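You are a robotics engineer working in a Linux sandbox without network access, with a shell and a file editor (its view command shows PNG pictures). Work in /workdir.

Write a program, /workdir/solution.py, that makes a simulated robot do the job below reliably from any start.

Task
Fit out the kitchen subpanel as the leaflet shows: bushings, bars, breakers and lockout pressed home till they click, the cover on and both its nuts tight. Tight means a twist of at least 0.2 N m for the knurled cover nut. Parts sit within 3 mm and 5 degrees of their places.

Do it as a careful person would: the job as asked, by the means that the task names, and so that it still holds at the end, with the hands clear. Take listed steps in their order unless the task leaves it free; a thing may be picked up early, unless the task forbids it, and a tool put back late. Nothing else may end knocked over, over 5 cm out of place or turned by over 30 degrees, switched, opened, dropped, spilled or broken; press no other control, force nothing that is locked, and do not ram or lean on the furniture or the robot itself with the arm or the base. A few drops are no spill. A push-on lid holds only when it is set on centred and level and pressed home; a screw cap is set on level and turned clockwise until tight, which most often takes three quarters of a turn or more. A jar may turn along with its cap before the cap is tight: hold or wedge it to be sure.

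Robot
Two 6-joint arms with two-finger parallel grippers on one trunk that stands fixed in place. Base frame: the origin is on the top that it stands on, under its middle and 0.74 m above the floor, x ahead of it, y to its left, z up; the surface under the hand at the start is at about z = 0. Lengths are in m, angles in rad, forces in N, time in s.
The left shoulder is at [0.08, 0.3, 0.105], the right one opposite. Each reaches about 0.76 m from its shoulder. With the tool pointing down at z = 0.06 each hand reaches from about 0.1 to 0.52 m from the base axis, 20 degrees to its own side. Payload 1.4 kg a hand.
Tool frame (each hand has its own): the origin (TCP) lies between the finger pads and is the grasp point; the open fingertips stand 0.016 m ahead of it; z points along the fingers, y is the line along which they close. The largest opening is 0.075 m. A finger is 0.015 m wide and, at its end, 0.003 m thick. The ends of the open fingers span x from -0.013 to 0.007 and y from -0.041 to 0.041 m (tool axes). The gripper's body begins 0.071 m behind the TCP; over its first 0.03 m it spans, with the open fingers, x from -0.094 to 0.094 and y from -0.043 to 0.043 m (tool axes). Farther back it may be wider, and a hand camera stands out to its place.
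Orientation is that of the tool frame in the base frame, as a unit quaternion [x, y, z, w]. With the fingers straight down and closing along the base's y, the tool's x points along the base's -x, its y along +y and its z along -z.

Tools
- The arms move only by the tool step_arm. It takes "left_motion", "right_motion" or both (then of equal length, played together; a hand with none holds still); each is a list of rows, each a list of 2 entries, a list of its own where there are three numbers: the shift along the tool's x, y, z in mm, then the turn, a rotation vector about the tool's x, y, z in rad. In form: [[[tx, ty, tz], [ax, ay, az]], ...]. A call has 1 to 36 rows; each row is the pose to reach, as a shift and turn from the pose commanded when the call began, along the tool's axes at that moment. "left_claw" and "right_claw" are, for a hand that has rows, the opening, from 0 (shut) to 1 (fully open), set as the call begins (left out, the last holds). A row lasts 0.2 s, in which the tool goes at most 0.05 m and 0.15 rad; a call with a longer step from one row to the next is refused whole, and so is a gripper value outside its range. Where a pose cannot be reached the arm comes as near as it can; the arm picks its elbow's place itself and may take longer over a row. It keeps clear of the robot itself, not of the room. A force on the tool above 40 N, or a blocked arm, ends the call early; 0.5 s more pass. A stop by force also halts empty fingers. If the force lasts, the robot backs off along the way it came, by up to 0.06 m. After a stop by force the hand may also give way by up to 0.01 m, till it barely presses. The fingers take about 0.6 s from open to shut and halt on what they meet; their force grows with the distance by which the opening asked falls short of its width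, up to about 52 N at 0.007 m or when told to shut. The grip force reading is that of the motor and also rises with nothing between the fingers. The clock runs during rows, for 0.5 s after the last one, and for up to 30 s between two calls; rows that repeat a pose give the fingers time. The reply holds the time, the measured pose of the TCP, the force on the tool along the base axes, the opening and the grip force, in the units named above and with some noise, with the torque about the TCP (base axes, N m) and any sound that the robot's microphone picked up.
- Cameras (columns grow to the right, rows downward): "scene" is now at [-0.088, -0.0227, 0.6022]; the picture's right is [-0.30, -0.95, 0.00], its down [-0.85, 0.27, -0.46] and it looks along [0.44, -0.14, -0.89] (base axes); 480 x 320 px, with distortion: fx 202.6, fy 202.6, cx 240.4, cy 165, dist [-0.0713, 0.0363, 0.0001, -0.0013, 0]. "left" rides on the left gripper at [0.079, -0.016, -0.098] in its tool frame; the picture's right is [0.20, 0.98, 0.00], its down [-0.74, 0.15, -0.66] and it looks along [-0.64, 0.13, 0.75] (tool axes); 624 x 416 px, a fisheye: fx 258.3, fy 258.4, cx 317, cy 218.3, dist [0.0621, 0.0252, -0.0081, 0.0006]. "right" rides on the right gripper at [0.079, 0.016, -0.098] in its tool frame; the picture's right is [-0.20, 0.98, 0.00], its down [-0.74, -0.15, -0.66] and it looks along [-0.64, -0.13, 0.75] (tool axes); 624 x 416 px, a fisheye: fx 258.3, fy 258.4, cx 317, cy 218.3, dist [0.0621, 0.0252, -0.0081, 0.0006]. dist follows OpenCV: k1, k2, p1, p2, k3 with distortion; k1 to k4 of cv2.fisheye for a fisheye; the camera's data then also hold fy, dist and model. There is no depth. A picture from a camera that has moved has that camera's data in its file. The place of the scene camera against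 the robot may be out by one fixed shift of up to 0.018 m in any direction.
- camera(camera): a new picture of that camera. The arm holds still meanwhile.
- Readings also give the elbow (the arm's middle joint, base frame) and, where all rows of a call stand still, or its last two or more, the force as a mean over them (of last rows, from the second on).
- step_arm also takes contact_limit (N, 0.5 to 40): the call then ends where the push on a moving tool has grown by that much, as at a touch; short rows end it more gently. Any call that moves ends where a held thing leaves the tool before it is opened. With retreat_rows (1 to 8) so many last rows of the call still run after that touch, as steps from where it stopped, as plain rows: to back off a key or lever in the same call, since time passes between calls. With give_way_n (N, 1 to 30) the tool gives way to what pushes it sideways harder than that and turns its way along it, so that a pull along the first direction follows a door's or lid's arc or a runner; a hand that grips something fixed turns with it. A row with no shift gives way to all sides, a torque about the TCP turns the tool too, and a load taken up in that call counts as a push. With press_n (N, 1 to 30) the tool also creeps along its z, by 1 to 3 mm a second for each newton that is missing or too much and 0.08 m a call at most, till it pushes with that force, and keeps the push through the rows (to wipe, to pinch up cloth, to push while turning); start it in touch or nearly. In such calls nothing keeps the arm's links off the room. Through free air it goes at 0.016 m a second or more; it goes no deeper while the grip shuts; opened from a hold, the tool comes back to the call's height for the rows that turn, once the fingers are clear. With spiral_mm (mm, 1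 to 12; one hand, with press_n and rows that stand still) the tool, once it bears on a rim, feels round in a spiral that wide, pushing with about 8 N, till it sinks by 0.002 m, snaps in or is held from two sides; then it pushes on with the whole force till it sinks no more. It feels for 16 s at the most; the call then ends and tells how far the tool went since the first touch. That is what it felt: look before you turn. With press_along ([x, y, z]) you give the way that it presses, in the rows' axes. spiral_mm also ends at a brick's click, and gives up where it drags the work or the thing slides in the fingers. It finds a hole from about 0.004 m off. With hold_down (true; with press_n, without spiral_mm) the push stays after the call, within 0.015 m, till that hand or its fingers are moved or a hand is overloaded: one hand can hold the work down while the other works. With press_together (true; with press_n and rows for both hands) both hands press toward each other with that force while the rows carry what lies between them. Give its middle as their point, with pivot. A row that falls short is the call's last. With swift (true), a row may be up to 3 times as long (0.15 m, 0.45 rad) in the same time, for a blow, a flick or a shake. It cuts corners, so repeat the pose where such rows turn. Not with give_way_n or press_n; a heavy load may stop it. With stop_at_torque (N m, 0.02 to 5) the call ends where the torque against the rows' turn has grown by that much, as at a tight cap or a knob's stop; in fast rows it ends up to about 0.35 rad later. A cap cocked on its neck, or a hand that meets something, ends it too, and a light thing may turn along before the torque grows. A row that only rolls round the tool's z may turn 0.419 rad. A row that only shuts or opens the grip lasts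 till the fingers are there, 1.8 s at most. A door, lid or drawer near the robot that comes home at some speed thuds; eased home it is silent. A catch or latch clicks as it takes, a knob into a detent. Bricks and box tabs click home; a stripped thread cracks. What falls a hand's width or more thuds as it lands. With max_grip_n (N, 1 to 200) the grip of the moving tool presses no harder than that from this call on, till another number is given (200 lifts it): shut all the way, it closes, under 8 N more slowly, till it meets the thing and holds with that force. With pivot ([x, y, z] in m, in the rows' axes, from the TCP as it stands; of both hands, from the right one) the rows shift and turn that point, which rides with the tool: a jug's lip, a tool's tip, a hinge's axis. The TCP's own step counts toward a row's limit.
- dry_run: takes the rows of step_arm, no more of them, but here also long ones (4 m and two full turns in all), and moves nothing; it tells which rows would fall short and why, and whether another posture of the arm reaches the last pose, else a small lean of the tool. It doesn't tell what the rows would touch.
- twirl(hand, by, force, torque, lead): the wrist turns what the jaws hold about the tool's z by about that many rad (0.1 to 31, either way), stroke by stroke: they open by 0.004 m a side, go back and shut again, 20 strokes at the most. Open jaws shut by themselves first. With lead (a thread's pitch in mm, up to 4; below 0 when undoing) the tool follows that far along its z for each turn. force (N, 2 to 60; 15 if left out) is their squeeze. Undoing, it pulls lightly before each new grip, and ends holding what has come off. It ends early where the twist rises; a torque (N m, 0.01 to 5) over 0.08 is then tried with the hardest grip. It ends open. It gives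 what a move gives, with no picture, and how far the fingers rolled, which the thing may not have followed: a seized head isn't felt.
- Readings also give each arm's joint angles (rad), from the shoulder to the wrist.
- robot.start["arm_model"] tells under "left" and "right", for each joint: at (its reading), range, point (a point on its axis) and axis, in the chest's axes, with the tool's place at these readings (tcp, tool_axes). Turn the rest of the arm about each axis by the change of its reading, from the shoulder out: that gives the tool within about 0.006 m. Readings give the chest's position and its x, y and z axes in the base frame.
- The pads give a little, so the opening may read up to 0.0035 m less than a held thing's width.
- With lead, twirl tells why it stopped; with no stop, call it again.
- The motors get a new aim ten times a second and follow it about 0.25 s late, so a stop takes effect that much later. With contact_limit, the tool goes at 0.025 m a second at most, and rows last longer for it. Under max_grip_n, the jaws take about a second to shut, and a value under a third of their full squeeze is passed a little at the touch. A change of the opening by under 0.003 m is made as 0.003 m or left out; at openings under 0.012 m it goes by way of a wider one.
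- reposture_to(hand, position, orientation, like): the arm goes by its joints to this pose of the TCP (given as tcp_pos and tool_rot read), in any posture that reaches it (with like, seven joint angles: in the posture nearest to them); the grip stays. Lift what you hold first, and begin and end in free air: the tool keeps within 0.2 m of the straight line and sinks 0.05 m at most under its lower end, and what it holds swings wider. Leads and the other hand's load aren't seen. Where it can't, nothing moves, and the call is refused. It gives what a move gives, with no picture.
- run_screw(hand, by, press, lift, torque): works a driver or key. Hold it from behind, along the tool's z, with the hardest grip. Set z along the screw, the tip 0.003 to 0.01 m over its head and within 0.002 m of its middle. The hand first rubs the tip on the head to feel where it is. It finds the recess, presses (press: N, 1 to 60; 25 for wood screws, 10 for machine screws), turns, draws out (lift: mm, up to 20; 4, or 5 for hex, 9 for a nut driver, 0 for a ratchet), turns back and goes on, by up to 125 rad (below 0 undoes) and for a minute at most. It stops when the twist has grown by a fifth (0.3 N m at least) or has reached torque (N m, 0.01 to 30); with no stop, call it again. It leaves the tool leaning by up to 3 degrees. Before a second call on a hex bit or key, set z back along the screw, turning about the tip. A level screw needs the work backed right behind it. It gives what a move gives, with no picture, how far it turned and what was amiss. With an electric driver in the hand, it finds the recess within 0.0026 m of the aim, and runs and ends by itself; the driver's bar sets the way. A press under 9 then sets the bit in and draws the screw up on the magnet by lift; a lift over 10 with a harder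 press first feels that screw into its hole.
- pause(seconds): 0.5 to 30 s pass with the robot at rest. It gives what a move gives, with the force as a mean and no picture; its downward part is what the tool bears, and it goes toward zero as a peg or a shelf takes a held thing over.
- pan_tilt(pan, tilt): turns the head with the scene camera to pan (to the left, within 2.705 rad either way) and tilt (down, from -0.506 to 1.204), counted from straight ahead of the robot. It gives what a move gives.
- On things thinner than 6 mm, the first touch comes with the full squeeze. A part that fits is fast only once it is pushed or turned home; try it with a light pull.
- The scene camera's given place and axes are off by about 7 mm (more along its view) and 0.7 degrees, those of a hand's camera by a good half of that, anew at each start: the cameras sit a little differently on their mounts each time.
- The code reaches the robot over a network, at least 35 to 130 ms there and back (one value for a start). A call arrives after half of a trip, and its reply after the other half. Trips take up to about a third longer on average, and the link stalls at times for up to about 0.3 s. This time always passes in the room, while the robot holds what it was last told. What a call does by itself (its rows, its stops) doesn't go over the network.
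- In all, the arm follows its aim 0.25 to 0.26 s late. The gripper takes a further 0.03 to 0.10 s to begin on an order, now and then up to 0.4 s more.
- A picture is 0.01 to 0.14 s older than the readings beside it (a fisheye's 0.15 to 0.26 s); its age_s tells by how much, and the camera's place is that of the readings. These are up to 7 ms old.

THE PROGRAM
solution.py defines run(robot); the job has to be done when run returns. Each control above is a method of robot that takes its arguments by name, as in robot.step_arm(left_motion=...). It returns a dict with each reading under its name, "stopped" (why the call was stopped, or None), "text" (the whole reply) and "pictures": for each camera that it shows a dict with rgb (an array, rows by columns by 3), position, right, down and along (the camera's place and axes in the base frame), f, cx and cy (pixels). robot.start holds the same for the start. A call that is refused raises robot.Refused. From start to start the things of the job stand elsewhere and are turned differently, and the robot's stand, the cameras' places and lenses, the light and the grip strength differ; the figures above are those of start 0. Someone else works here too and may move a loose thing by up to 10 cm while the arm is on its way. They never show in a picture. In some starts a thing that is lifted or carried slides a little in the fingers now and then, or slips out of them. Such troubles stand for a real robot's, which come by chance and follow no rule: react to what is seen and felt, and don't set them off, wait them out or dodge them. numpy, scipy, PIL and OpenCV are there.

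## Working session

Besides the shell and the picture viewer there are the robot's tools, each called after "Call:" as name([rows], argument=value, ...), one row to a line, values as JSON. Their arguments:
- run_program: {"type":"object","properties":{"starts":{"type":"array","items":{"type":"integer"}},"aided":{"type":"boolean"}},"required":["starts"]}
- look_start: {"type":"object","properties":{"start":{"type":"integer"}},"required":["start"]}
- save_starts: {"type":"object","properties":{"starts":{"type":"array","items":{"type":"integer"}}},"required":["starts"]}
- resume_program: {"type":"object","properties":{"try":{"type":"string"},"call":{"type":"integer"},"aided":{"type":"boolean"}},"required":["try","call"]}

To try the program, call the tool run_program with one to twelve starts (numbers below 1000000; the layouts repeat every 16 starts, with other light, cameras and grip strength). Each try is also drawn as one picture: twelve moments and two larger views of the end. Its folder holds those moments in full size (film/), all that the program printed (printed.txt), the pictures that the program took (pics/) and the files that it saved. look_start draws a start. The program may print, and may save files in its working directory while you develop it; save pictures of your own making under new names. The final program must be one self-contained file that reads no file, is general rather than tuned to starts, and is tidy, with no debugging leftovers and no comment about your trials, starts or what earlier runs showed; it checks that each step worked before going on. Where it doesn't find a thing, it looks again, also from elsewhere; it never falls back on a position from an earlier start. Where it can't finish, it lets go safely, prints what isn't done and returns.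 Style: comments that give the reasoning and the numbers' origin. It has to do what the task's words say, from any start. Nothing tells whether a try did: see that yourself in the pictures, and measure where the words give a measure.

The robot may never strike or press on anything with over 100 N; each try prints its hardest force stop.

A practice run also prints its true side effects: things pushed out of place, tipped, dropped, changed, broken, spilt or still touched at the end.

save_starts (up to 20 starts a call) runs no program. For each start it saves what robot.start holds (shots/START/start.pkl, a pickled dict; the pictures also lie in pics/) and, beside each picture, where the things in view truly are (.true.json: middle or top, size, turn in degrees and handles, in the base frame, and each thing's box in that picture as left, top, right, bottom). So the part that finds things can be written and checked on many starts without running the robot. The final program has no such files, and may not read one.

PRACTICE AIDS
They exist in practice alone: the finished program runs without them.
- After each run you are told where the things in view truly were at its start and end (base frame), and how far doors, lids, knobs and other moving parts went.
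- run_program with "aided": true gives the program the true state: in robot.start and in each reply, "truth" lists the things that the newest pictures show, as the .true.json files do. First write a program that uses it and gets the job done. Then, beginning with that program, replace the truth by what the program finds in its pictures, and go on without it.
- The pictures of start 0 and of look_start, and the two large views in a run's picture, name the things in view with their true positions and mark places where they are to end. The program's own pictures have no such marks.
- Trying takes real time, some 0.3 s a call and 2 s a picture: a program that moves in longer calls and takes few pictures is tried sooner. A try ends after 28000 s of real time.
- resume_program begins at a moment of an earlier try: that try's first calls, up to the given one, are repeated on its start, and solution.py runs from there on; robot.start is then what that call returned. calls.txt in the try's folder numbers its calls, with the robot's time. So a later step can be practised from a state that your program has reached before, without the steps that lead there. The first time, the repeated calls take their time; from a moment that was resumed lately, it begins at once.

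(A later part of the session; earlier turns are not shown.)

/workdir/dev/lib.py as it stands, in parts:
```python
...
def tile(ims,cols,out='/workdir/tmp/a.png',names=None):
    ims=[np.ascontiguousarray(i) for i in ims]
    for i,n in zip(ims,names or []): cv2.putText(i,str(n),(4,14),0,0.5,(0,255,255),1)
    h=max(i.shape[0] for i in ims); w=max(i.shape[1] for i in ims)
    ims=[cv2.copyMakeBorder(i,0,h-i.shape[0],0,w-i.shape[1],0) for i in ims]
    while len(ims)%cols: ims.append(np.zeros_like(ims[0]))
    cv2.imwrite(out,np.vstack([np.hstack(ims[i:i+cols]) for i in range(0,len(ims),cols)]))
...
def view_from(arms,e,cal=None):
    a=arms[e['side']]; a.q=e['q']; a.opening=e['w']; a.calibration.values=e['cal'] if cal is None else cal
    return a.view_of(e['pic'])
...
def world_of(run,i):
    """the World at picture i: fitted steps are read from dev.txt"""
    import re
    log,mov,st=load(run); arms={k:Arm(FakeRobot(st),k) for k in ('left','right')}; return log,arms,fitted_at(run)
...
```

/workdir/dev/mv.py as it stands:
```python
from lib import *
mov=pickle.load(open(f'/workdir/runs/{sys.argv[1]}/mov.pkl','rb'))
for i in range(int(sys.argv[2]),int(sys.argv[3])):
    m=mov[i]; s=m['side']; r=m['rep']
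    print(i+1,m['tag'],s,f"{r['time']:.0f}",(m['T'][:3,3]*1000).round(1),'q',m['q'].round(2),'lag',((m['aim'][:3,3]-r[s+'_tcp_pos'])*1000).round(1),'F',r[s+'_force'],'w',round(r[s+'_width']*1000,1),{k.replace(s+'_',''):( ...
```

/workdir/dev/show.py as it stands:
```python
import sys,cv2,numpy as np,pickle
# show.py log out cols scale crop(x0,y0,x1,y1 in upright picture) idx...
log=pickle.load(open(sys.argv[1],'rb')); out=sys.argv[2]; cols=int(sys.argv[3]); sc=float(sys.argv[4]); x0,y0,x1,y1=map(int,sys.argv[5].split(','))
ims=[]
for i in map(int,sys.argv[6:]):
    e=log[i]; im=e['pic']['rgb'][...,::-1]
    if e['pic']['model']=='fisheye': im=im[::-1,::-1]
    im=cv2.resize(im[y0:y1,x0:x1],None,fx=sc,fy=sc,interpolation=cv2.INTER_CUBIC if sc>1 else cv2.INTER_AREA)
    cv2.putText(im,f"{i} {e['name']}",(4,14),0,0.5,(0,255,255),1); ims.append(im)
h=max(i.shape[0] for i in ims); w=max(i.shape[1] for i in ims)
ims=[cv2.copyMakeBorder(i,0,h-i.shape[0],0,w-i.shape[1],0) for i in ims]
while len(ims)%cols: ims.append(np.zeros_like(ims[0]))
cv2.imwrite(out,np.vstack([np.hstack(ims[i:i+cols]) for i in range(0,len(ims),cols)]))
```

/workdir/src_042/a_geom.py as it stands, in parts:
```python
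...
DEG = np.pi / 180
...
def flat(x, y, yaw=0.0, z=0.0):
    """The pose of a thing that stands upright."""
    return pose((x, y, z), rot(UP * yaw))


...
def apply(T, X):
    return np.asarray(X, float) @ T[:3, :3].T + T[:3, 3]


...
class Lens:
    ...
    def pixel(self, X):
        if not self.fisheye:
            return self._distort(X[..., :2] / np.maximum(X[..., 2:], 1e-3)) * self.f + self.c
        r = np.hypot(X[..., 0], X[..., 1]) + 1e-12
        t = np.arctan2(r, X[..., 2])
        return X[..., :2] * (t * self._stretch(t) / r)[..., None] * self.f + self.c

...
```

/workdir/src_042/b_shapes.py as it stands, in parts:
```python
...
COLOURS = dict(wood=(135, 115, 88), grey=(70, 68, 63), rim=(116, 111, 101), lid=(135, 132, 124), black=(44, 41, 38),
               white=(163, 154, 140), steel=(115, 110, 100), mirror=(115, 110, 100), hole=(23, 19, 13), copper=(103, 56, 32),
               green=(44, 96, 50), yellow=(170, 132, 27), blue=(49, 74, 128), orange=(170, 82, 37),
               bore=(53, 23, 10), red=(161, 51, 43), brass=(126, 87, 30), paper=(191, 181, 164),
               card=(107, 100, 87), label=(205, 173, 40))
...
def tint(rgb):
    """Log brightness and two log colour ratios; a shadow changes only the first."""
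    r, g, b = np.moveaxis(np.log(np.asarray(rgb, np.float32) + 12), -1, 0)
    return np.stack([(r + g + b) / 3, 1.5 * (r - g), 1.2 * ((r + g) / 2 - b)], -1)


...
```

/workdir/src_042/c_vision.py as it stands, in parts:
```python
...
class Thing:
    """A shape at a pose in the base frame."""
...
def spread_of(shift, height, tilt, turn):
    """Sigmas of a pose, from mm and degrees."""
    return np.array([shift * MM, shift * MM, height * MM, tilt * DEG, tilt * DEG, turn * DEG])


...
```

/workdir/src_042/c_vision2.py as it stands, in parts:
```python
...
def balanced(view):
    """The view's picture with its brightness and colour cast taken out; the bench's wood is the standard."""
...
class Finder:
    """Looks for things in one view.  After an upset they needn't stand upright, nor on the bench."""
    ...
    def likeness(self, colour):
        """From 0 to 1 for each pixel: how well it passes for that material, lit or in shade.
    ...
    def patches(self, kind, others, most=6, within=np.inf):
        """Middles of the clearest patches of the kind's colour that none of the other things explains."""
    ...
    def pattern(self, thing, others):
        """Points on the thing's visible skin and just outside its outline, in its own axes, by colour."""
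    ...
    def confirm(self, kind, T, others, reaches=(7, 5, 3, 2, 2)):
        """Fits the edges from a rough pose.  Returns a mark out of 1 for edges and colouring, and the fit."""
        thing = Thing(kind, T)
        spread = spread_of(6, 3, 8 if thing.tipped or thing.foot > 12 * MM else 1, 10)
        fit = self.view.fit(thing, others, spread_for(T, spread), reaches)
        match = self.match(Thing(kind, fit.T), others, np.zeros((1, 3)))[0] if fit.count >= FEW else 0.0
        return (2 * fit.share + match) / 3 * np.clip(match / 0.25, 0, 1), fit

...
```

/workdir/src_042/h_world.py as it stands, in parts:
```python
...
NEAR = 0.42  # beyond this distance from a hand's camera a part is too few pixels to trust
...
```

```bash
cd /workdir; python dev/show.py runs/044_start264/log.pkl tmp/a.png 3 0.85 0,0,624,416 10 11 12 21 68 69; python dev/mv.py 044_start264 192 200 | cut -c1-230; cat src/i_job.py
```

```text
193 pick right 647 [555.2  28.5 106.5] q [ 0.56  0.66 -0.44  0.49  0.25  0.45] lag [-0.2  0.4  5. ] F [8.5, 4.6, 2.3] w 8.9 {'motion': 6} 
194 set down right 658 [ 450.3 -397.6  106.3] q [-0.29  1.49 -1.64  0.8   0.14  0.27] lag [ 1.  -1.7  1.8] F [0.0, 0.0, 1.4] w 8.9 {'motion': 31} 
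195 set down right 667 [ 480.1 -404.4   71.7] q [-0.29  1.44 -1.8   1.17  0.15  0.26] lag [-28.5   5.1 -29.1] F [-8.6, 3.0, 25.8] w 8.9 {'motion': 7} 
196 set down right 670 [ 477.2 -404.1   80.6] q [-0.29  1.45 -1.76  1.09  0.15  0.27] lag [-25.7   4.8 -37.7] F [1.8, 0.5, 6.4] w 8.9 {'motion': 13, 'press_n': 4} 
197 set down right 671 [ 479.6 -404.9   83.1] q [-0.29  1.45 -1.76  1.1   0.15  0.27] lag [-28.1   5.6  -7.5] F [-0.9, 0.8, 0.9] w 8.9 {'motion': 4, 'contact_limit': 1}  the force on the tool changed by as muc
198 set down right 673 [ 478.9 -404.5   82.3] q [-0.29  1.45 -1.76  1.1   0.15  0.27] lag [ 0.7 -0.4  0.9] F [0.8, -0.1, 1.3] w 21.8 {'motion': 5, 'claw': 0.3} 
199 set down right 675 [ 477.6 -405.2  103.6] q [-0.29  1.47 -1.69  1.    0.15  0.27] lag [1.3 0.8 4.4] F [0.6, 1.3, -2.1] w 21.8 {'motion': 5} 
200 pick right 677 [ 490.6 -405.6  106.2] q [-0.23  0.8  -0.57 -0.08  0.    0.25] lag [ 0.7 -0.9  2. ] F [-6.9, 1.1, -3.0] w 45.1 {'motion': 9, 'claw': 0.6} 


# ----------------------------------------------------------------------------
# Getting to know the place.
# ----------------------------------------------------------------------------

# Views of the box that exercise every joint: the point looked at (mm, box axes), the way the
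# camera faces (degrees), its distance (m), and the hand's lean outward and sideways.
CALIBRATION_VIEWS = dict(
    right=[(-10, 0, 0, 0.27, 0, 0), (-10, 0, 85, 0.25, 0, 0), (0, 0, 30, 0.26, 0.5, 0.25), (-30, -30, -45, 0.22, 0, 0)],
    left=[(0, 30, -60, 0.28, 0, 0), (0, 30, -110, 0.26, 0, 0), (0, 40, -10, 0.26, 0, 0), (-20, 20, -55, 0.3, 0.6, 0.2)])
PARKED_SWING = dict(right=-60 * DEG, left=40 * DEG)  # out of the other arm's way and of the scene camera's
CELLS = np.c_[grid(*(np.arange(a + 0.02, b, 0.02) for a, b in BENCH.T))]
CELLS = np.c_[CELLS, np.full(len(CELLS), 0.01)]


class Explorer:
    def __init__(self, robot):
        self.robot = robot
        self.right, self.left = self.arms = Arm(robot, "right"), Arm(robot, "left")
        self.world = World(self.arms)
        self.out = None  # the arm that is at work; the other one is parked
        self.last_seen = np.zeros(3)  # where the part at work was last known to be

    def obstacles(self, arm, but=None):
        other = self.left if arm is self.right else self.right
        return self.world.things(but) + [Thing("parked arm", flat(*other.chain.base[:2], PARKED_SWING[other.side]))]

    def parked(self, arm):
        return tucked(arm, np.r_[PARKED_SWING[arm.side], np.zeros(5)])

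    def go(self, arm, goal, opening=None, but=None):
        """Through the air to the joint angles `goal`."""
        if self.out not in (None, arm):
            self.go(self.out, self.parked(self.out))
        self.out = arm
        hand = arm.hand(max(arm.opening, opening or 0), arm.held)
        way = None if goal is None else route(arm, goal, self.obstacles(arm, but), hand)
        if way is None:
            raise Trouble(f"no clear way for the {arm.side} arm")
        arm.follow(way, opening, 0.6 if arm.held else 1.0)

    def scene_view(self, pan, tilt):
        self.robot.pan_tilt(pan=pan, tilt=tilt)
        pic = self.robot.camera(camera="scene")["pictures"]["scene"]
        return View(pic, camera_place(pic))

    def find_box(self):
        """The box and the leaflet, roughly, from the head.  Returns the view that showed them."""
        pic = self.robot.start["pictures"]["scene"]
        others = (self.scene_view(pan, tilt) for tilt in (1.1, 0.85) for pan in (-0.5, 0.0, 0.5))
        for view in itertools.chain([View(pic, camera_place(pic))], others):
            fit = self.world.first_sight_of_box(view, np.arange(-42, 43, 6) * DEG)
            if fit:
                self.world.box = Thing("box", flat(*fit.T[:2, 3], yaw_of(fit.T)))
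                self.world.leaflet = Thing("leaflet", Finder(view).leaflet(self.world.box)[1])
                return view
        raise Trouble("the box isn't to be seen")

    def calibrate(self, arm):
        world, calibration = self.world, arm.calibration
        view, fit = arm.find_fingers(arm.view_of(self.robot.start["pictures"][arm.side]))
        dev_print(arm.side, "fingers", fit.share)  #DEV
        if fit.share > 0.6:
            calibration.note_fingers(view, fit)
            calibration.refit(world.box.T)
        views = CALIBRATION_VIEWS[arm.side]
        for k, (x, y, yaw, distance, lean, side) in enumerate(views * 2):
            if k >= len(views) and len(calibration.sightings) >= 3:
                return
            point, distance = apply(world.box.T, (x * MM, y * MM, 0.02)), distance + 0.02 * (k >= len(views))
            goal = vantage(arm, point, yaw_of(world.box.T) + yaw * DEG, distance, self.obstacles(arm), lean, side)
            if goal is None:
                continue
            self.go(arm, goal)
            view = arm.look()
            if not calibration.sightings or world.see_box(arm, view) is None:
                fit = world.first_sight_of_box(view, yaw_of(world.box.T) + np.arange(-12, 13, 3) * DEG)
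                dev_print("    first sight", fit and (round(fit.share, 2), twist_to(world.box.T, fit.T) * TW))  #DEV
                if fit:
                    calibration.note_box(arm.q, view, fit)
            calibration.refit(world.box.T)
        if len(calibration.sightings) < 2:
            raise Trouble(f"the {arm.side} hand's camera doesn't find the box")

    def get_ready(self):
        world = self.world
        scene = self.find_box()
        dev_tag("cal")  #DEV
        self.out = self.left
        # The arm tells better than the head where the box is, so all that the head saw moves along.
        self.right.calibration.spread[10:12] = 20 * MM
        self.calibrate(self.right)
        shift = self.right.calibration.drift() * (1, 1, 0)
        self.right.calibration.values[10:13] -= shift
        world.box.T, world.leaflet.T, scene.place = (shifted(T, -shift) for T in (world.box.T, world.leaflet.T, scene.place))
        self.calibrate(self.left)
        # The hands look first where the head sees something that is neither wood nor known.
        interest, shown = np.full(len(CELLS), 0.3), scene.shows(CELLS)
        uv = scene.pixel(CELLS[shown])
        wood = cv2.erode(Finder(scene).likeness("wood"), np.ones((5, 5)))[tuple(uv.round().astype(int).T[::-1])]
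        interest[shown] = np.where(scene.trace(world.fixed(), uv).thing < 0, 1.03 - np.clip(2 * wood, 0, 1), 0.1)
        self.survey(interest, world.missing, 16)

    def stations(self, arm):
        """Places to look at the bench from, each with the cells that it shows well."""
        pic = self.robot.start["pictures"][arm.side]
        for swing, radius, turn in itertools.product(np.arange(-80, 61, 14) * DEG, (0.17, 0.3, 0.43, 0.56), (0, -0.8, 0.8)):
            point = arm.chain.base + (radius * math.cos(swing), radius * math.sin(swing), 0.02)
            q = vantage(arm, point, swing + turn, 0.26, self.obstacles(arm)) if on_bench(point[:2]) else None
            if q is not None:
                view = arm.view_of(pic, q)
                shown = view.shows(CELLS) & (np.linalg.norm(CELLS - view.place[:3, 3], axis=1) < 0.34)
                shown[shown] = view.trace(self.world.fixed(), view.pixel(CELLS[shown])).thing < 0
                yield arm, q, shown

    def seek(self, kind):
        """Looks for a part that is lost, first round where it last was."""
        near = np.exp(-0.5 * (np.linalg.norm((CELLS - self.last_seen)[:, :2], axis=1) / 0.07) ** 2)
        self.survey(0.02 + near, lambda: kind in self.world.missing(), 12)

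    def survey(self, interest, wanted, most):
        """Looks from wherever most of the interesting cells show, till nothing is wanted any more."""
        dev_tag("survey")  #DEV
        stations = [station for arm in self.arms if not arm.held for station in self.stations(arm)]
        for _ in range(most):
            if not wanted() or not stations:
                return
            gains = [interest[shown].sum() / (1 + 0.3 * abs(q[0] - arm.q[0]) + 0.3 * abs(q[5]) + 1.5 * (arm is not self.out))
                     for arm, q, shown in stations]
            arm, q, shown = stations.pop(int(np.argmax(gains)))
            try:
                self.go(arm, q, FULL_OPENING)
            except Trouble:
                continue
            self.world.update(arm.look())
            interest[shown] *= 0.2
            dev_print("survey", arm.side, q.round(2), "missing", self.world.missing())  #DEV
```

View /workdir/tmp/a.png

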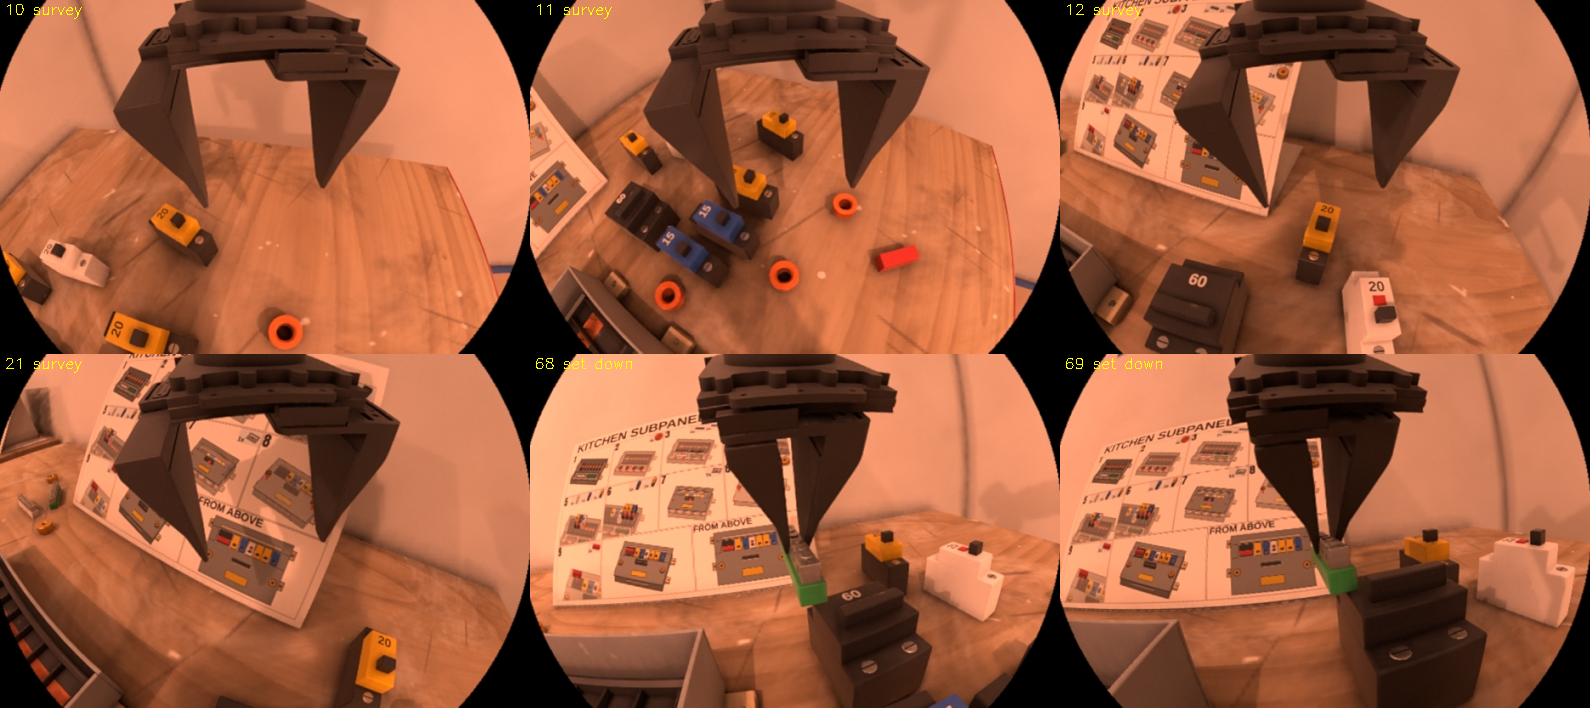

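```bash
cd /workdir; cat src/c_vision2.py; grep -n "def __init__" -A32 src/c_vision.py | sed -n 1,110p
```

```text
# ----------------------------------------------------------------------------
# Finding: patches of a thing's colour give places to try; there its whole
# colouring is matched for a rough pose, which the edge fit then has to confirm.
# ----------------------------------------------------------------------------

BENCH = np.array([(0.0, -0.8), (0.75, 0.48)])  # the bench top ahead of the robot: least and greatest x, y

# For each kind: the colour that gives it away, that patch's middle and width (mm), the angle after
# which it looks the same (degrees), and how far its middle may be from where the patch seems to be.
Mark = namedtuple("Mark", "colour middle width period span")
MARKS = dict(box=Mark("green", (-30, -52, 22), 30, 360, 30), cover=Mark("label", (-68, 0, 3), 30, 360, 24),
             bushing=Mark("orange", (0, 0, 16), 26, 0, 9), nut=Mark("brass", (0, 0, 9), 22, 0, 9),
             neutral=Mark("white", (0, 0, 10), 14, 180, 33), ground=Mark("green", (0, 0, 8), 14, 180, 33),
             lockout=Mark("red", (0, 0, 14), 20, 180, 21), main=Mark("black", (0, 0, 40), 50, 360, 30),
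             yellow=Mark("yellow", (0, 0, 51), 24, 360, 21), blue=Mark("blue", (0, 0, 51), 24, 360, 21),
             white=Mark("white", (0, 0, 40), 28, 360, 30))
BREAKERS, BARS = ("main", "yellow", "blue", "white"), ("neutral", "ground")
# How a fallen part may lean on something: by these angles (rad) toward its own x, and toward its own y.
LEANING = dict(bushing=((0.45, 2.5), ()), nut=((0.45, 0.9), ()), cover=((0.22, -0.22), (0.2, -0.2)), lockout=((0.7,), (0.4, 0.9)),
               **dict.fromkeys(BARS, ((0.7, 2.3), (0.25, 0.55))),
               **dict.fromkeys(BREAKERS, ((0.35, 0.8, -0.35, -0.8), (0.5, 0.8, 1.1, -0.5, -0.8, -1.1))))
FEW = 28  # fewer edge points than this can't tell whether a thing is there


def grid(xs, ys):
    return np.stack(np.meshgrid(xs, ys, indexing="ij"), -1).reshape(-1, 2)


def on_bench(xy):
    return ((xy >= BENCH[0]) & (xy <= BENCH[1])).all(-1)


def overlap(thing, others):
    """Whether the thing's core, or the foot under it, lies where another thing already is."""
    core = apply(thing.T, thing.shape.middle + np.outer((-0.6, -0.3, 0, 0.3, 0.6), thing.shape.half * (1, 1, 0))) + UP * 4 * MM
    foot = core[:0] if thing.kind == "cover" else core * (1, 1, 0)  # the cover is wide enough to lean over other things
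    return any(other.distance(np.vstack([core, foot + UP * max(other.foot + MM, thing.foot + 4 * MM * (thing.foot > 9 * MM))])).min()
               < (15 if other.kind == "leaflet" else 2) * MM for other in others)


def touches(thing, others, within):
    return any(a.distance(apply(b.T, b.shape.points)).min() < within for other in others for a, b in ((other, thing), (thing, other))
               if norm(other.middle - thing.middle) < other.shape.radius + thing.shape.radius)


def same_places(kind, T):
    """The poses that a part may have at the place T."""
    period = MARKS[kind].period or 15
    return [T @ flat(0, 0, yaw * DEG) for yaw in range(0, 360, period)]


def nearest_rest(kind, T):
    """The pose T in the axes that suit its nearest way to lie, and that way's entry in RESTS."""
    places = same_places(kind, T) if MARKS[kind].period else [T @ flat(0, 0, math.atan2(T[2, 1], T[2, 0]) * (abs(T[2, 2]) < 0.99))]
    return max(((S, *rest) for S in places for rest in RESTS[kind]), key=lambda option: round(option[0][2, :3] @ option[1], 6))


def settled(kind, T):
    """A part's fitted pose, levelled if it is within 8 degrees of one of its ways to lie."""
    (T, up, _), middle = nearest_rest(kind, T), pose(SHAPES[kind].middle)
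    return T @ middle @ pose(R=turn_onto(up, T[2, :3])) @ inv(middle) if T[2, :3] @ up > 0.99 else T


def across(middle, way):
    return np.array([[np.add(middle, (0, y, 0)) + np.multiply(way, s) for s in np.linspace(-7.2, 7.2, 15)] for y in np.linspace(-17, 17, 9)]) * MM


# Upside down, a bushing or a lockout has nearly the same outline, but shows a dark groove where it should be plain.
# For each face that tells: its normal, lines across it, whether it has a groove, and the depth in log brightness
# that lies midway between what plain and grooved faces show.
TELLING = dict(bushing=[(UP, np.array([np.linspace((7, 0, 21.3), (14.3, 0, 21.3), 12) @ rot(UP * a * DEG) for a in range(0, 360, 20)]) * MM, False, 0.033)],
               lockout=[(UP * s, across((0, 0, 10 + 10 * s), (1, 0, 0)), s < 0, 0.18) for s in (1, -1)]
               + [((s, 0, 0), across((8 * s, 0, 10), UP), False, 0.18) for s in (1, -1)])


def balanced(view):
    """The view's picture with its brightness and colour cast taken out; the bench's wood is the standard."""
    rgb = cv2.GaussianBlur(view.rgb, (0, 0), 0.7)
    spots = np.c_[grid(*np.linspace(*BENCH, 90).T), np.zeros(90 * 90)]
    u, v = view.pixel(spots[view.shows(spots)]).round().astype(int).T
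    # A camera's cast may be larger than the step from grey to wood, so these two commonest hues are sought as a pair.
    hues, casts = tint(rgb[::12, ::12][view.free[::12, ::12] > 0])[:, 1:], grid(*[np.arange(-0.6, 0.61, 0.04)] * 2)
    wood, grey = ((cdist(casts + tint(COLOURS[colour])[1:], hues) < 0.08).sum(1) for colour in ("wood", "rim"))
    hue = tint(COLOURS["wood"])[1:] + casts[np.argmax(wood * (grey + 5))]
    wood = rgb[v, u][np.linalg.norm(tint(rgb[v, u])[:, 1:] - hue, axis=1) < 0.11]
    return rgb * (np.divide(COLOURS["wood"], np.median(wood, axis=0)) if len(wood) > 50 else 1)


class Finder:
    """Looks for things in one view.  After an upset they needn't stand upright, nor on the bench."""

    def __init__(self, view, upset=False):
        self.view, self.upset, self.tint, self.maps = view, upset, tint(balanced(view)), {}

    def likeness(self, colour):
        """From 0 to 1 for each pixel: how well it passes for that material, lit or in shade.
        Saturation changes with the light far more than hue does."""
        def like(rgb):
            level, a, b = tint(rgb)
            strength = math.hypot(a, b)
            light, x, y = np.moveaxis(self.tint, -1, 0)
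            # Darker white would be grey; the lockout's hollow is in deep shade.
            darkest = level - dict(white=0.3, paper=0.3, red=1.5).get(colour, 0.6)
            # Bare metal and a fallen breaker's side mirror the lamps.
            brightest = level + (0.75 if colour == "mirror" or colour == "black" and self.upset else 0.3)
            off = ((light - np.clip(light, darkest, brightest)) / 0.12) ** 2 \
                + (((a * x + b * y) / strength - strength) / (0.05 + 0.19 * strength)) ** 2 \
                + ((a * y - b * x) / strength / (0.05 + 0.06 * strength)) ** 2
            return np.float32(1 / (1 + (off / 3) ** 2))

        if colour not in self.maps:
            # From above, the ground bar's green is a rim under 2 mm wide, which the lens blends with the wood beside it.
            blends = (0, 0.2, 0.35, 0.45) if colour == "green" else (0,)
            self.maps[colour] = np.max([like(np.average([COLOURS[colour], COLOURS["wood"]], 0, (1 - f, f))) for f in blends], 0)
        return self.maps[colour]

    def evidence(self, colour, X):
        """For each point: up to 1 where it shows in that colour, down to -1 where bare wood shows, 0 if hidden."""
        if ("evidence", colour) not in self.maps:
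            own = self.likeness(colour)
            wood = self.likeness("wood")
            self.maps["evidence", colour] = (own - 0.3 * (1 - own) - 0.7 * wood * (1 - own)) * self.view.free
        uv = self.view.pixel(X).astype(np.float32)
        return cv2.remap(self.maps["evidence", colour], uv, None, cv2.INTER_LINEAR, borderValue=0)

    def patches(self, kind, others, most=6, within=np.inf):
        """Middles of the clearest patches of the kind's colour that none of the other things explains."""
        mark, cell = MARKS[kind], 4 * MM
        xs, ys = (np.arange(a, b, cell) for a, b in BENCH.T)
        X = np.c_[grid(xs, ys), np.full(len(xs) * len(ys), mark.middle[2] * MM)]
        level = np.zeros(len(X), np.float32)
        eye = self.view.place[:3, 3]
        possible = np.linalg.norm(X - eye, axis=1) < within
        if mark.colour == "white":  # beyond the bench there is wall, as pale as a part
            possible &= on_bench((eye + (X - eye) * eye[2] / (eye[2] - X[0, 2]))[:, :2] - (0, 0.02))
        for other in others * (mark.colour == "black"):  # an arm's shoulder is as dark as the main breaker
            possible &= (other.kind != "pedestal") | (np.linalg.norm((X - other.T[:3, 3])[:, :2], axis=1) > 0.18)
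        seen = np.flatnonzero(self.view.shows(X) & possible)
        uv = self.view.pixel(X[seen])
        u, v = uv.round().astype(int).T
        level[seen] = self.likeness(mark.colour)[v, u] * (1 - 0.7 * self.likeness("wood")[v, u])
        coloured = level[seen] > 0.15
        if coloured.any():
            explained = self.view.trace(others, uv[coloured]).thing >= 0
            if self.upset:  # only what has about the same colour explains a patch, give or take some pixels
                explained = np.any([np.linalg.norm((self.view.trace(others, uv[coloured] + d).tint - tint(COLOURS[mark.colour])) * (0.4, 1, 1), axis=1) < 0.4
                                    for d in grid((-4, 0, 4), (-4, 0, 4))], axis=0) & explained
            level[seen[coloured]] *= ~explained
        level = cv2.GaussianBlur(level.reshape(len(xs), len(ys)), (0, 0), 0.35 * mark.width * MM / cell).ravel()
        found = []
        while len(found) < most and level.max() > 0.17:
            found.append(X[level.argmax()])
            level[np.linalg.norm(X - found[-1], axis=1) < (mark.span + mark.width / 2) * MM] = 0
        return found

    def pattern(self, thing, others):
        """Points on the thing's visible skin and just outside its outline, in its own axes, by colour."""
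        view, eye = self.view, self.view.place[:3, 3]
        uv = view.pixel(apply(thing.T, thing.shape.points))
        cell = max(1.0, np.sqrt(np.ptp(uv, axis=0).prod() / (3000 if thing.shape.radius > 0.1 else 350)))
        us, vs = (np.arange(a - 2.5 * cell, b + 2.5 * cell, cell) for a, b in zip(uv.min(0), uv.max(0)))
        uv = grid(us, vs)
        hits, clear = view.trace([thing] + others, uv), view.trace([thing], uv).thing < 0
        skin = hits.thing == 0
        ring = clear & (hits.thing < 0) & (cv2.dilate(np.uint8(skin).reshape(len(us), -1), np.ones((5, 5))).ravel() > 0)
        depth = np.where(skin, hits.depth, norm(thing.middle - eye))
        P = apply(inv(thing.T), eye + view.rays(uv) * depth[:, None])
        colours = np.array([s.colour for s in thing.shape.solids])[hits.solid * skin]
        return {c: P[skin & (colours == c)] for c in set(colours[skin])}, P[ring]

    def match(self, thing, others, shifts):
        """How well the thing's colouring fits at each level shift of its pose, from -1 to 1."""
        (skin, ring), key = self.pattern(thing, others), MARKS[thing.kind].colour
        if not skin:
            return np.full(len(shifts), -1.0)
        total, weights = 0, 0
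        for colour, P in skin.items():  # a small patch of its own colour tells more than its size
            weight = np.sqrt(len(P)) * (2 if colour == key else 1)
            total += weight * self.evidence(colour, apply(thing.T, P[::1 + len(P) // 150]) + shifts[:, None]).mean(1)
            weights += weight
        if len(ring) == 0:
            return total / weights
        spill = self.evidence(key, apply(thing.T, ring[::1 + len(ring) // 150]) + shifts[:, None])
        return total / weights - np.maximum(spill, 0).mean(1)

    def poses_at(self, kind, patch, others, turns=None, rest=np.eye(4)):
        """The likeliest poses, each with its match, of a thing that lies like `rest` with its mark in line with that patch."""
        mark, eye = MARKS[kind], self.view.place[:3, 3]
        spot, period = apply(rest, np.array(mark.middle) * MM), mark.period if abs(rest[2, 2]) > 0.99 else 360
        patch = eye + (patch - eye) * (spot[2] - eye[2]) / (patch[2] - eye[2])
        steps = np.linspace(-1, 1, 11) * mark.span * MM
        shifts = np.c_[grid(steps, steps), np.zeros(len(steps) ** 2)]
        found = []
        for yaw in np.arange(-period / 2, period / 2 + 1e-3 * (not period), 12) * DEG if turns is None else turns:
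            T = flat(*(patch - rot(UP * yaw) @ spot)[:2], yaw) @ rest
            scores = self.match(Thing(kind, T), others, shifts)
            found.append((scores.max(), yaw, shifted(T, shifts[scores.argmax()])))
        best = []
        for score, yaw, T in sorted(found, key=lambda f: -f[0]):
            if all(abs(wrap(yaw - other, (period or 360) * DEG)) > 20 * DEG for _, other, _ in best):
                best.append((score, yaw, T))
        return [(score, T) for score, _, T in best[:3] if score > best[0][0] - 0.15]

    def confirm(self, kind, T, others, reaches=(7, 5, 3, 2, 2)):
        """Fits the edges from a rough pose.  Returns a mark out of 1 for edges and colouring, and the fit."""
        thing = Thing(kind, T)
        spread = spread_of(6, 3, 8 if thing.tipped or thing.foot > 12 * MM else 1, 10)
        fit = self.view.fit(thing, others, spread_for(T, spread), reaches)
        match = self.match(Thing(kind, fit.T), others, np.zeros((1, 3)))[0] if fit.count >= FEW else 0.0
        return (2 * fit.share + match) / 3 * np.clip(match / 0.25, 0, 1), fit

    def belied(self, kind, T, others):
        """From 0 to 1: how plainly the face that is seen most squarely isn't the one that it should be."""
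        sight = unit(self.view.place[:3, 3] - apply(T, SHAPES[kind].middle)) @ T[:3, :3]
        normal, lines, grooved, depth = max(TELLING[kind], key=lambda face: sight @ face[0])
        X = apply(T, lines.reshape(-1, 3))
        uv = self.view.pixel(X)
        shown = self.view.shows(X) & (self.view.trace([Thing(kind, T)] + others, uv).thing == 0)
        light = map_coordinates(self.view.light, uv.T[::-1], order=1, mode="nearest").reshape(len(lines), -1)[shown.reshape(len(lines), -1).all(1)]
        if sight @ normal < 0.45 or len(light) < 4:
            return 0.0
        banks = np.minimum(np.maximum.accumulate(light, 1), np.maximum.accumulate(light[:, ::-1], 1)[:, ::-1])
        groove = np.clip((np.median((banks - light).max(1)) / depth - 0.7) / 0.6, 0, 1)
        return 1 - groove if grooved else groove

    def doubt(self, kind, T, others):
        """What to take off a pose's mark.  Most parts land upright, all but the nearly square lockout;
        few stay aslant, none with nothing to lean on, and none floats or is sunk in the bench or in another thing."""
        if not self.upset or kind not in RESTS:
            return 0.0
        thing, (T, up, turns) = Thing(kind, T), nearest_rest(kind, T)
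        aslant = 0 if T[2, :3] @ up > 0.97 else 0.04 if touches(thing, others, 4 * MM) else 0.15
        sunk = 0.02 * max(0, -thing.foot / MM - 5) + 0.15 * overlap(thing, others)
        afloat = 0.15 * (thing.foot > 12 * MM and not touches(thing, others, 6 * MM))
        return (0.02 if kind == "lockout" else 0.05) * turns + aslant + sunk + afloat + 0.25 * (kind in TELLING and self.belied(kind, T, others))

    def best_of(self, kind, poses, others):
        """The best of several rough poses.  Shadows mislead the rough pose of a fallen part, so the best three get a wider try."""
        tried = sorted(((self.confirm(kind, T, others), T) for T in poses), key=lambda t: -t[0][0])
        wider = [self.confirm(kind, T, others, (14, 10, 7, 5, 3, 2, 2)) for (mark, _), T in tried[:3] if self.upset and mark > 0.35]
        return max([first for first, _ in tried] + wider, key=lambda t: t[0] - self.doubt(kind, t[1].T, others), default=(0.0, None))

    def best_at(self, kind, patch, others):
        """The best pose of a part whose mark is in line with that patch.  After an upset it may lie in any way on
        whatever is under it; failing that, it may lean on something, or lie on the box's rim or in one of its holes."""
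        def best_lying(ups, grounds):
            found = [self.poses_at(kind, patch, others, rest=raised(laid(kind, turn_onto(up, UP)), z)) for up in ups for z in grounds]
            least = max(0.05, max(poses[0][0] for poses in found) - 0.3)
            return self.best_of(kind, [T for poses in found for match, T in poses[:2 if self.upset else 3] if match > least], others)

        def worth(tried):
            return tried[0] - self.doubt(kind, tried[1].T, others) if tried[1] else -1

        if not self.upset:
            return best_lying([UP], [0])
        eye, ups = self.view.place[:3, 3], [up for up, _ in RESTS[kind]]
        hit = self.view.trace(others, self.view.pixel(patch[None]))
        ground = max(0, eye[2] + hit.depth[0] * unit(patch - eye)[2])
        tried = [best_lying(ups, [ground])]
        if -1 < worth(tried[0]) < 0.8:
            toward_x, toward_y = LEANING[kind]
            leaning = [(math.sin(a), 0, math.cos(a)) for a in toward_x] + [(0, math.sin(a), math.cos(a)) for a in toward_y]
            grounds = [z * MM for z in (0, FLOOR - 10.5, RIM) if abs(z * MM - ground) > 4 * MM and others[0].distance(patch[None]) < 0.06]
            tried += [best_lying(leaning, [z]) for z in {0, ground}] + [best_lying(ups, [z]) for z in grounds]
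        return max(tried, key=worth)

    def face(self, thing, others):
        """A breaker's ends differ only by its handle and screw, so the evidence of views is added up."""
        if thing.kind in BREAKERS and thing.facing < 0.25:
            (mark, fit), (turned, other) = (self.confirm(thing.kind, thing.T @ flat(0, 0, a), others) for a in (0, np.pi))
            thing.facing += (mark - turned) * min(1.0, fit.count / 200) ** 2
            if thing.facing < 0:
                thing.T, thing.facing = other.T, -thing.facing

    def refind(self, thing, others):
        """Whether a known thing is there (above 0) or gone (below 0), and its fit.  From one posture to the next it
        seems to move some mm.  In shade its colours may fail to match, so many good edges will do alone."""
        def surety(tried):
            mark, fit = tried
            return max(min(mark - 0.42, fit.share - 0.45), (fit.share - 0.72) if fit.count >= 45 else -1)

        kind, best = thing.kind, self.confirm(thing.kind, thing.T, others)
        patch = apply(thing.T, np.array(MARKS[kind].middle) * MM)
        if surety(best) < 0.2:
            turns = np.array([-12, 0, 12] if MARKS[kind].period or thing.tipped else [0]) * DEG
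            poses = self.poses_at(kind, patch, others, turns, raised(thing.T, -thing.foot * (thing.foot < 9 * MM)))
            best = max([best] + [self.confirm(kind, T, others) for _, T in poses], key=surety)
        doubt = self.doubt(kind, best[1].T, others)
        if thing.unsure or doubt > 0.2:
            mark, fit = other = self.best_at(kind, patch, others)
            if fit and surety(other) > 0:
                alike = kind == "lockout" and abs(fit.T[:3, 2] @ best[1].T[:3, 2]) > 0.9  # only its hollow can tell these apart
                best = other if mark - self.doubt(kind, fit.T, others) - best[0] + doubt > (0.12 if alike else 0.02) else best
        return surety(best), best[1]

    def search(self, kind, others, within):
        """The parts of that kind that show, the best first.  They lie on the bench or on the box, the first of the other things."""
        # In the many ways that it may have fallen, a pale part fits a scrap of paper too, but with under 85 edge points.
        found, least = [], 85 if self.upset and MARKS[kind].colour in ("white", "black") else 45
        for patch in self.patches(kind, others, within=within):
            things = [thing for _, thing in found]
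            if self.view.trace(things, self.view.pixel(patch[None]) + grid((-3, 3), (-3, 3))).thing.max() >= 0:
                continue
            mark, fit = self.best_at(kind, patch, others + things)
            if mark > 0.56 and fit.count >= least and not overlap(thing := Thing(kind, fit.T), others + things) \
                    and mark - self.doubt(kind, fit.T, others) > 0.5 and (abs(thing.foot) < 12 * MM or touches(thing, others[:1], 6 * MM)):
                found.append((mark, thing))
        return [thing for _, thing in sorted(found, key=lambda f: -f[0])]

    def leaflet(self, box):
        """The leaflet stands behind the box: its pale lower margin, with wood before and beside it."""
        slant = SHAPES["leaflet"].lean
        edge = [(0, y, z) for y in np.linspace(-0.2, 0.2, 30) for z in (0.003, 0.009)]
        sides = [(0, y, z) for y in (-0.207, -0.2, 0.2, 0.207) for z in np.linspace(0.01, 0.25, 14)]
        around = [(x, y, 0) for y in np.linspace(-0.22, 0.22, 30) for x in (-0.006, -0.018)]
        around += [(0, y, z) for y in (-0.23, -0.217, 0.217, 0.23) for z in np.linspace(0.0, 0.1, 12)]
        places = apply(box.T, np.c_[grid(np.arange(0.11, 0.31, 0.005), np.arange(-0.2, 0.12, 0.006)), np.zeros(40 * 54)])
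        hidden = copy.copy(self.view)
        hidden.free = self.view.free.copy()
        hidden.hide(apply(box.T, box.shape.points), 1)
        paper = (self.likeness("paper") * (self.tint[..., 0] > tint(COLOURS["wood"])[0]) - self.likeness("wood")) * hidden.free
        best = (-np.inf, None)
        for yaw in yaw_of(box.T) + np.arange(-25, 26, 2.5) * DEG:
            inner, outer = (cv2.remap(paper, self.view.pixel(np.array(P) @ slant @ rot(UP * yaw).T + places[:, None])
                                      .astype(np.float32), None, cv2.INTER_LINEAR).mean(1) for P in (edge + sides, around))
            k = (inner - outer).argmax()
            best = max(best, (inner[k] - outer[k], flat(*places[k, :2], yaw)), key=lambda b: b[0])
        return best
12:    def __init__(self, kind, T, shape=None):
13-        self.kind, self.T, self.shape = kind, T, shape or SHAPES[kind]
14-        self.seen_in = None  # the view that its pose comes from
15-        self.facing = 0.0    # how much better it has fitted this way round than turned about
16-        self.shunned = []    # poses of the hand from which it wasn't seen or wasn't got
17-        self.unsure = False  # it may have fallen over, so each look tries all the ways to lie
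18-        self.by_box = None   # its pose in the box's axes, if it can only be seen from elsewhere
19-
20-    def at(self, T):
21-        return Thing(self.kind, T, self.shape)
22-
23-    @property
24-    def middle(self):
25-        return apply(self.T, self.shape.middle)
26-
27-    @property
28-    def foot(self):
29-        return apply(self.T, self.shape.points)[:, 2].min()
30-
31-    @property
32-    def tipped(self):
33-        return tilt_of(self.T) > 5 * DEG
34-
35-    def distance(self, points):
36-        return self.shape.distance(apply(inv(self.T), points))
37-
38-
39-# share: how many of the edge points that should show were found; count: how many should show.
40-Fit = namedtuple("Fit", "T information share count")
41-Trace = namedtuple("Trace", "depth thing solid tint")
42-
43-
44-class View:
--
47:    def __init__(self, pic, place):
48-        self.lens, self.place = Lens(pic), place
49-        self.rgb = pic["rgb"].astype(np.float32)
50-        self.light = tint(cv2.GaussianBlur(self.rgb, (0, 0), 0.8))[..., 0]
51-        self.free = np.ones(self.rgb.shape[:2], np.uint8)
52-        if self.lens.fisheye:  # its picture is a disc as wide as the frame
53-            self.free = cv2.circle(0 * self.free, self.lens.c.round().astype(int), self.lens.size[0] // 2 - 6, 1, -1)
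54-
55-    def pixel(self, X):
56-        return self.lens.pixel(apply(inv(self.place), X))
57-
58-    def rays(self, uv):
59-        return self.lens.ray(uv) @ self.place[:3, :3].T
60-
61-    def hide(self, points, rim=2):
62-        """Marks what a convex body with these points hides."""
63-        hull = cv2.convexHull(self.pixel(points).round().astype(np.int32))
64-        cv2.fillConvexPoly(self.free, hull, 0)
65-        cv2.polylines(self.free, [hull], True, 0, 2 * rim)
66-
67-    def inside(self, X):
68-        X = apply(inv(self.place), X)
69-        uv = self.lens.pixel(X)
70-        return (X[:, 2] > 0.3 * np.linalg.norm(X, axis=1)) & (uv > 2).all(1) & (uv < np.subtract(self.lens.size, 3)).all(1)
71-
72-    def shows(self, X):
73-        ok = self.inside(X)
74-        u, v = self.pixel(X[ok]).round().astype(int).T
75-        ok[ok] = self.free[v, u] > 0
76-        return ok
77-
78-    def trace(self, things, uv):
79-        """What the pixels should show if the things stood on the bare bench."""
```

```bash
cd /workdir/dev; grep -n "^COLOURS" -A8 ../src/*.py | cut -d- -f3- | cut -c1-200; grep -n "def tint" -A7 ../src/*.py | cut -d- -f3-; cat > /tmp/p1.py <<'E'
from lib import *
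log,arms,fitted=world_of('044_start264',0)
T=flat(0.428,-0.432,6*DEG)
for i in (11,12,68):
    e=log[i]; v=view_from(arms,e); f=Finder(v)
    oth=[Thing(k,T_) for k,T_ in log[i+1]['things']]
    fit=v.fit(Thing('main',T),oth,spread_of(8,3,1,10),(10,7,5,3,2,2)); m=Thing('main',fit.T)
    skin,ring=f.pattern(m,oth); uv=v.pixel(apply(m.T,skin['black'])).round().astype(int); uv=uv[(uv[:,1]<416)&(uv[:,1]>=0)&(uv[:,0]<624)&(uv[:,0]>=0)]
    b=balanced(v)
    print(i,'share',round(fit.share,2),fit.count,'gain',(b[208,312]/cv2.GaussianBlur(v.rgb,(0,0),0.7)[208,312]).round(2),'raw',np.median(v.rgb[uv[:,1],uv[:,0]],0),'tint',np.median(f.tint[uv[:,1],uv[:,0]],0),'model',tint(COLOURS['black']),'like',np.median(f.likeness('black')[uv[:,1],uv[:,0]]).round(2),'mark',f.confirm('main',m.T,oth)[0], 'patches',[p.round(3) for p in f.patches('main',oth,within=NEAR)])
    cv2.imwrite(f'/workdir/tmp/b{i}.png',np.clip(b,0,255).astype(np.uint8)[::-1,::-1,::-1])
tile([cv2.imread(f'/workdir/tmp/b{i}.png') for i in (11,12,68)],3)
E
PYTHONPATH=.:$PYTHONPATH python /tmp/p1.py
```

```text
../src/b_shapes.py:11:COLOURS = dict(wood=(135, 115, 88), grey=(70, 68, 63), rim=(116, 111, 101), lid=(135, 132, 124), black=(44, 41, 38),
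               white=(163, 154, 140), steel=(115, 110, 100), mirror=(115, 110, 100), hole=(23, 19, 13), copper=(103, 56, 32),
               green=(44, 96, 50), yellow=(170, 132, 27), blue=(49, 74, 128), orange=(170, 82, 37),
               bore=(53, 23, 10), red=(161, 51, 43), brass=(126, 87, 30), paper=(191, 181, 164),
               card=(107, 100, 87), label=(205, 173, 40))
# The light comes from above: upright faces are this much darker, in logs, but for those that the bench lights up.
SHADE, LIT_SIDES = 0.4, dict(white=0.12, green=0.12, rim=0.0)


../src/b_shapes.py:20:def tint(rgb):
    """Log brightness and two log colour ratios; a shadow changes only the first."""
    r, g, b = np.moveaxis(np.log(np.asarray(rgb, np.float32) + 12), -1, 0)
    return np.stack([(r + g + b) / 3, 1.5 * (r - g), 1.2 * ((r + g) / 2 - b)], -1)


Solid = namedtuple("Solid", "round colour lo hi sharp")  # sharp: its edges show well enough to fit

11 share 0.94 256 gain [0.7  1.09 1.39] raw [49.  25.  16.5] tint [3.707 0.224 0.239] model [3.969 0.083 0.103] like 0.14 mark 0.16659771207345442 patches [array([ 0.436, -0.432,  0.04 ])]
12 share 0.68 229 gain [0.74 1.16 1.49] raw [68. 38. 25.] tint [4.018 0.159 0.196] model [3.969 0.083 0.103] like 0.53 mark 0.25567427825669853 patches [array([ 0.428, -0.428,  0.04 ]), array([ 0.748, -0.452,  0.04 ])]
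68 share 0.76 258 gain [0.65 1.01 1.29] raw [59. 31. 19.] tint [3.747 0.223 0.272] model [3.969 0.083 0.103] like 0.1 mark 0.0 patches [array([ 0.444, -0.436,  0.04 ])]
```

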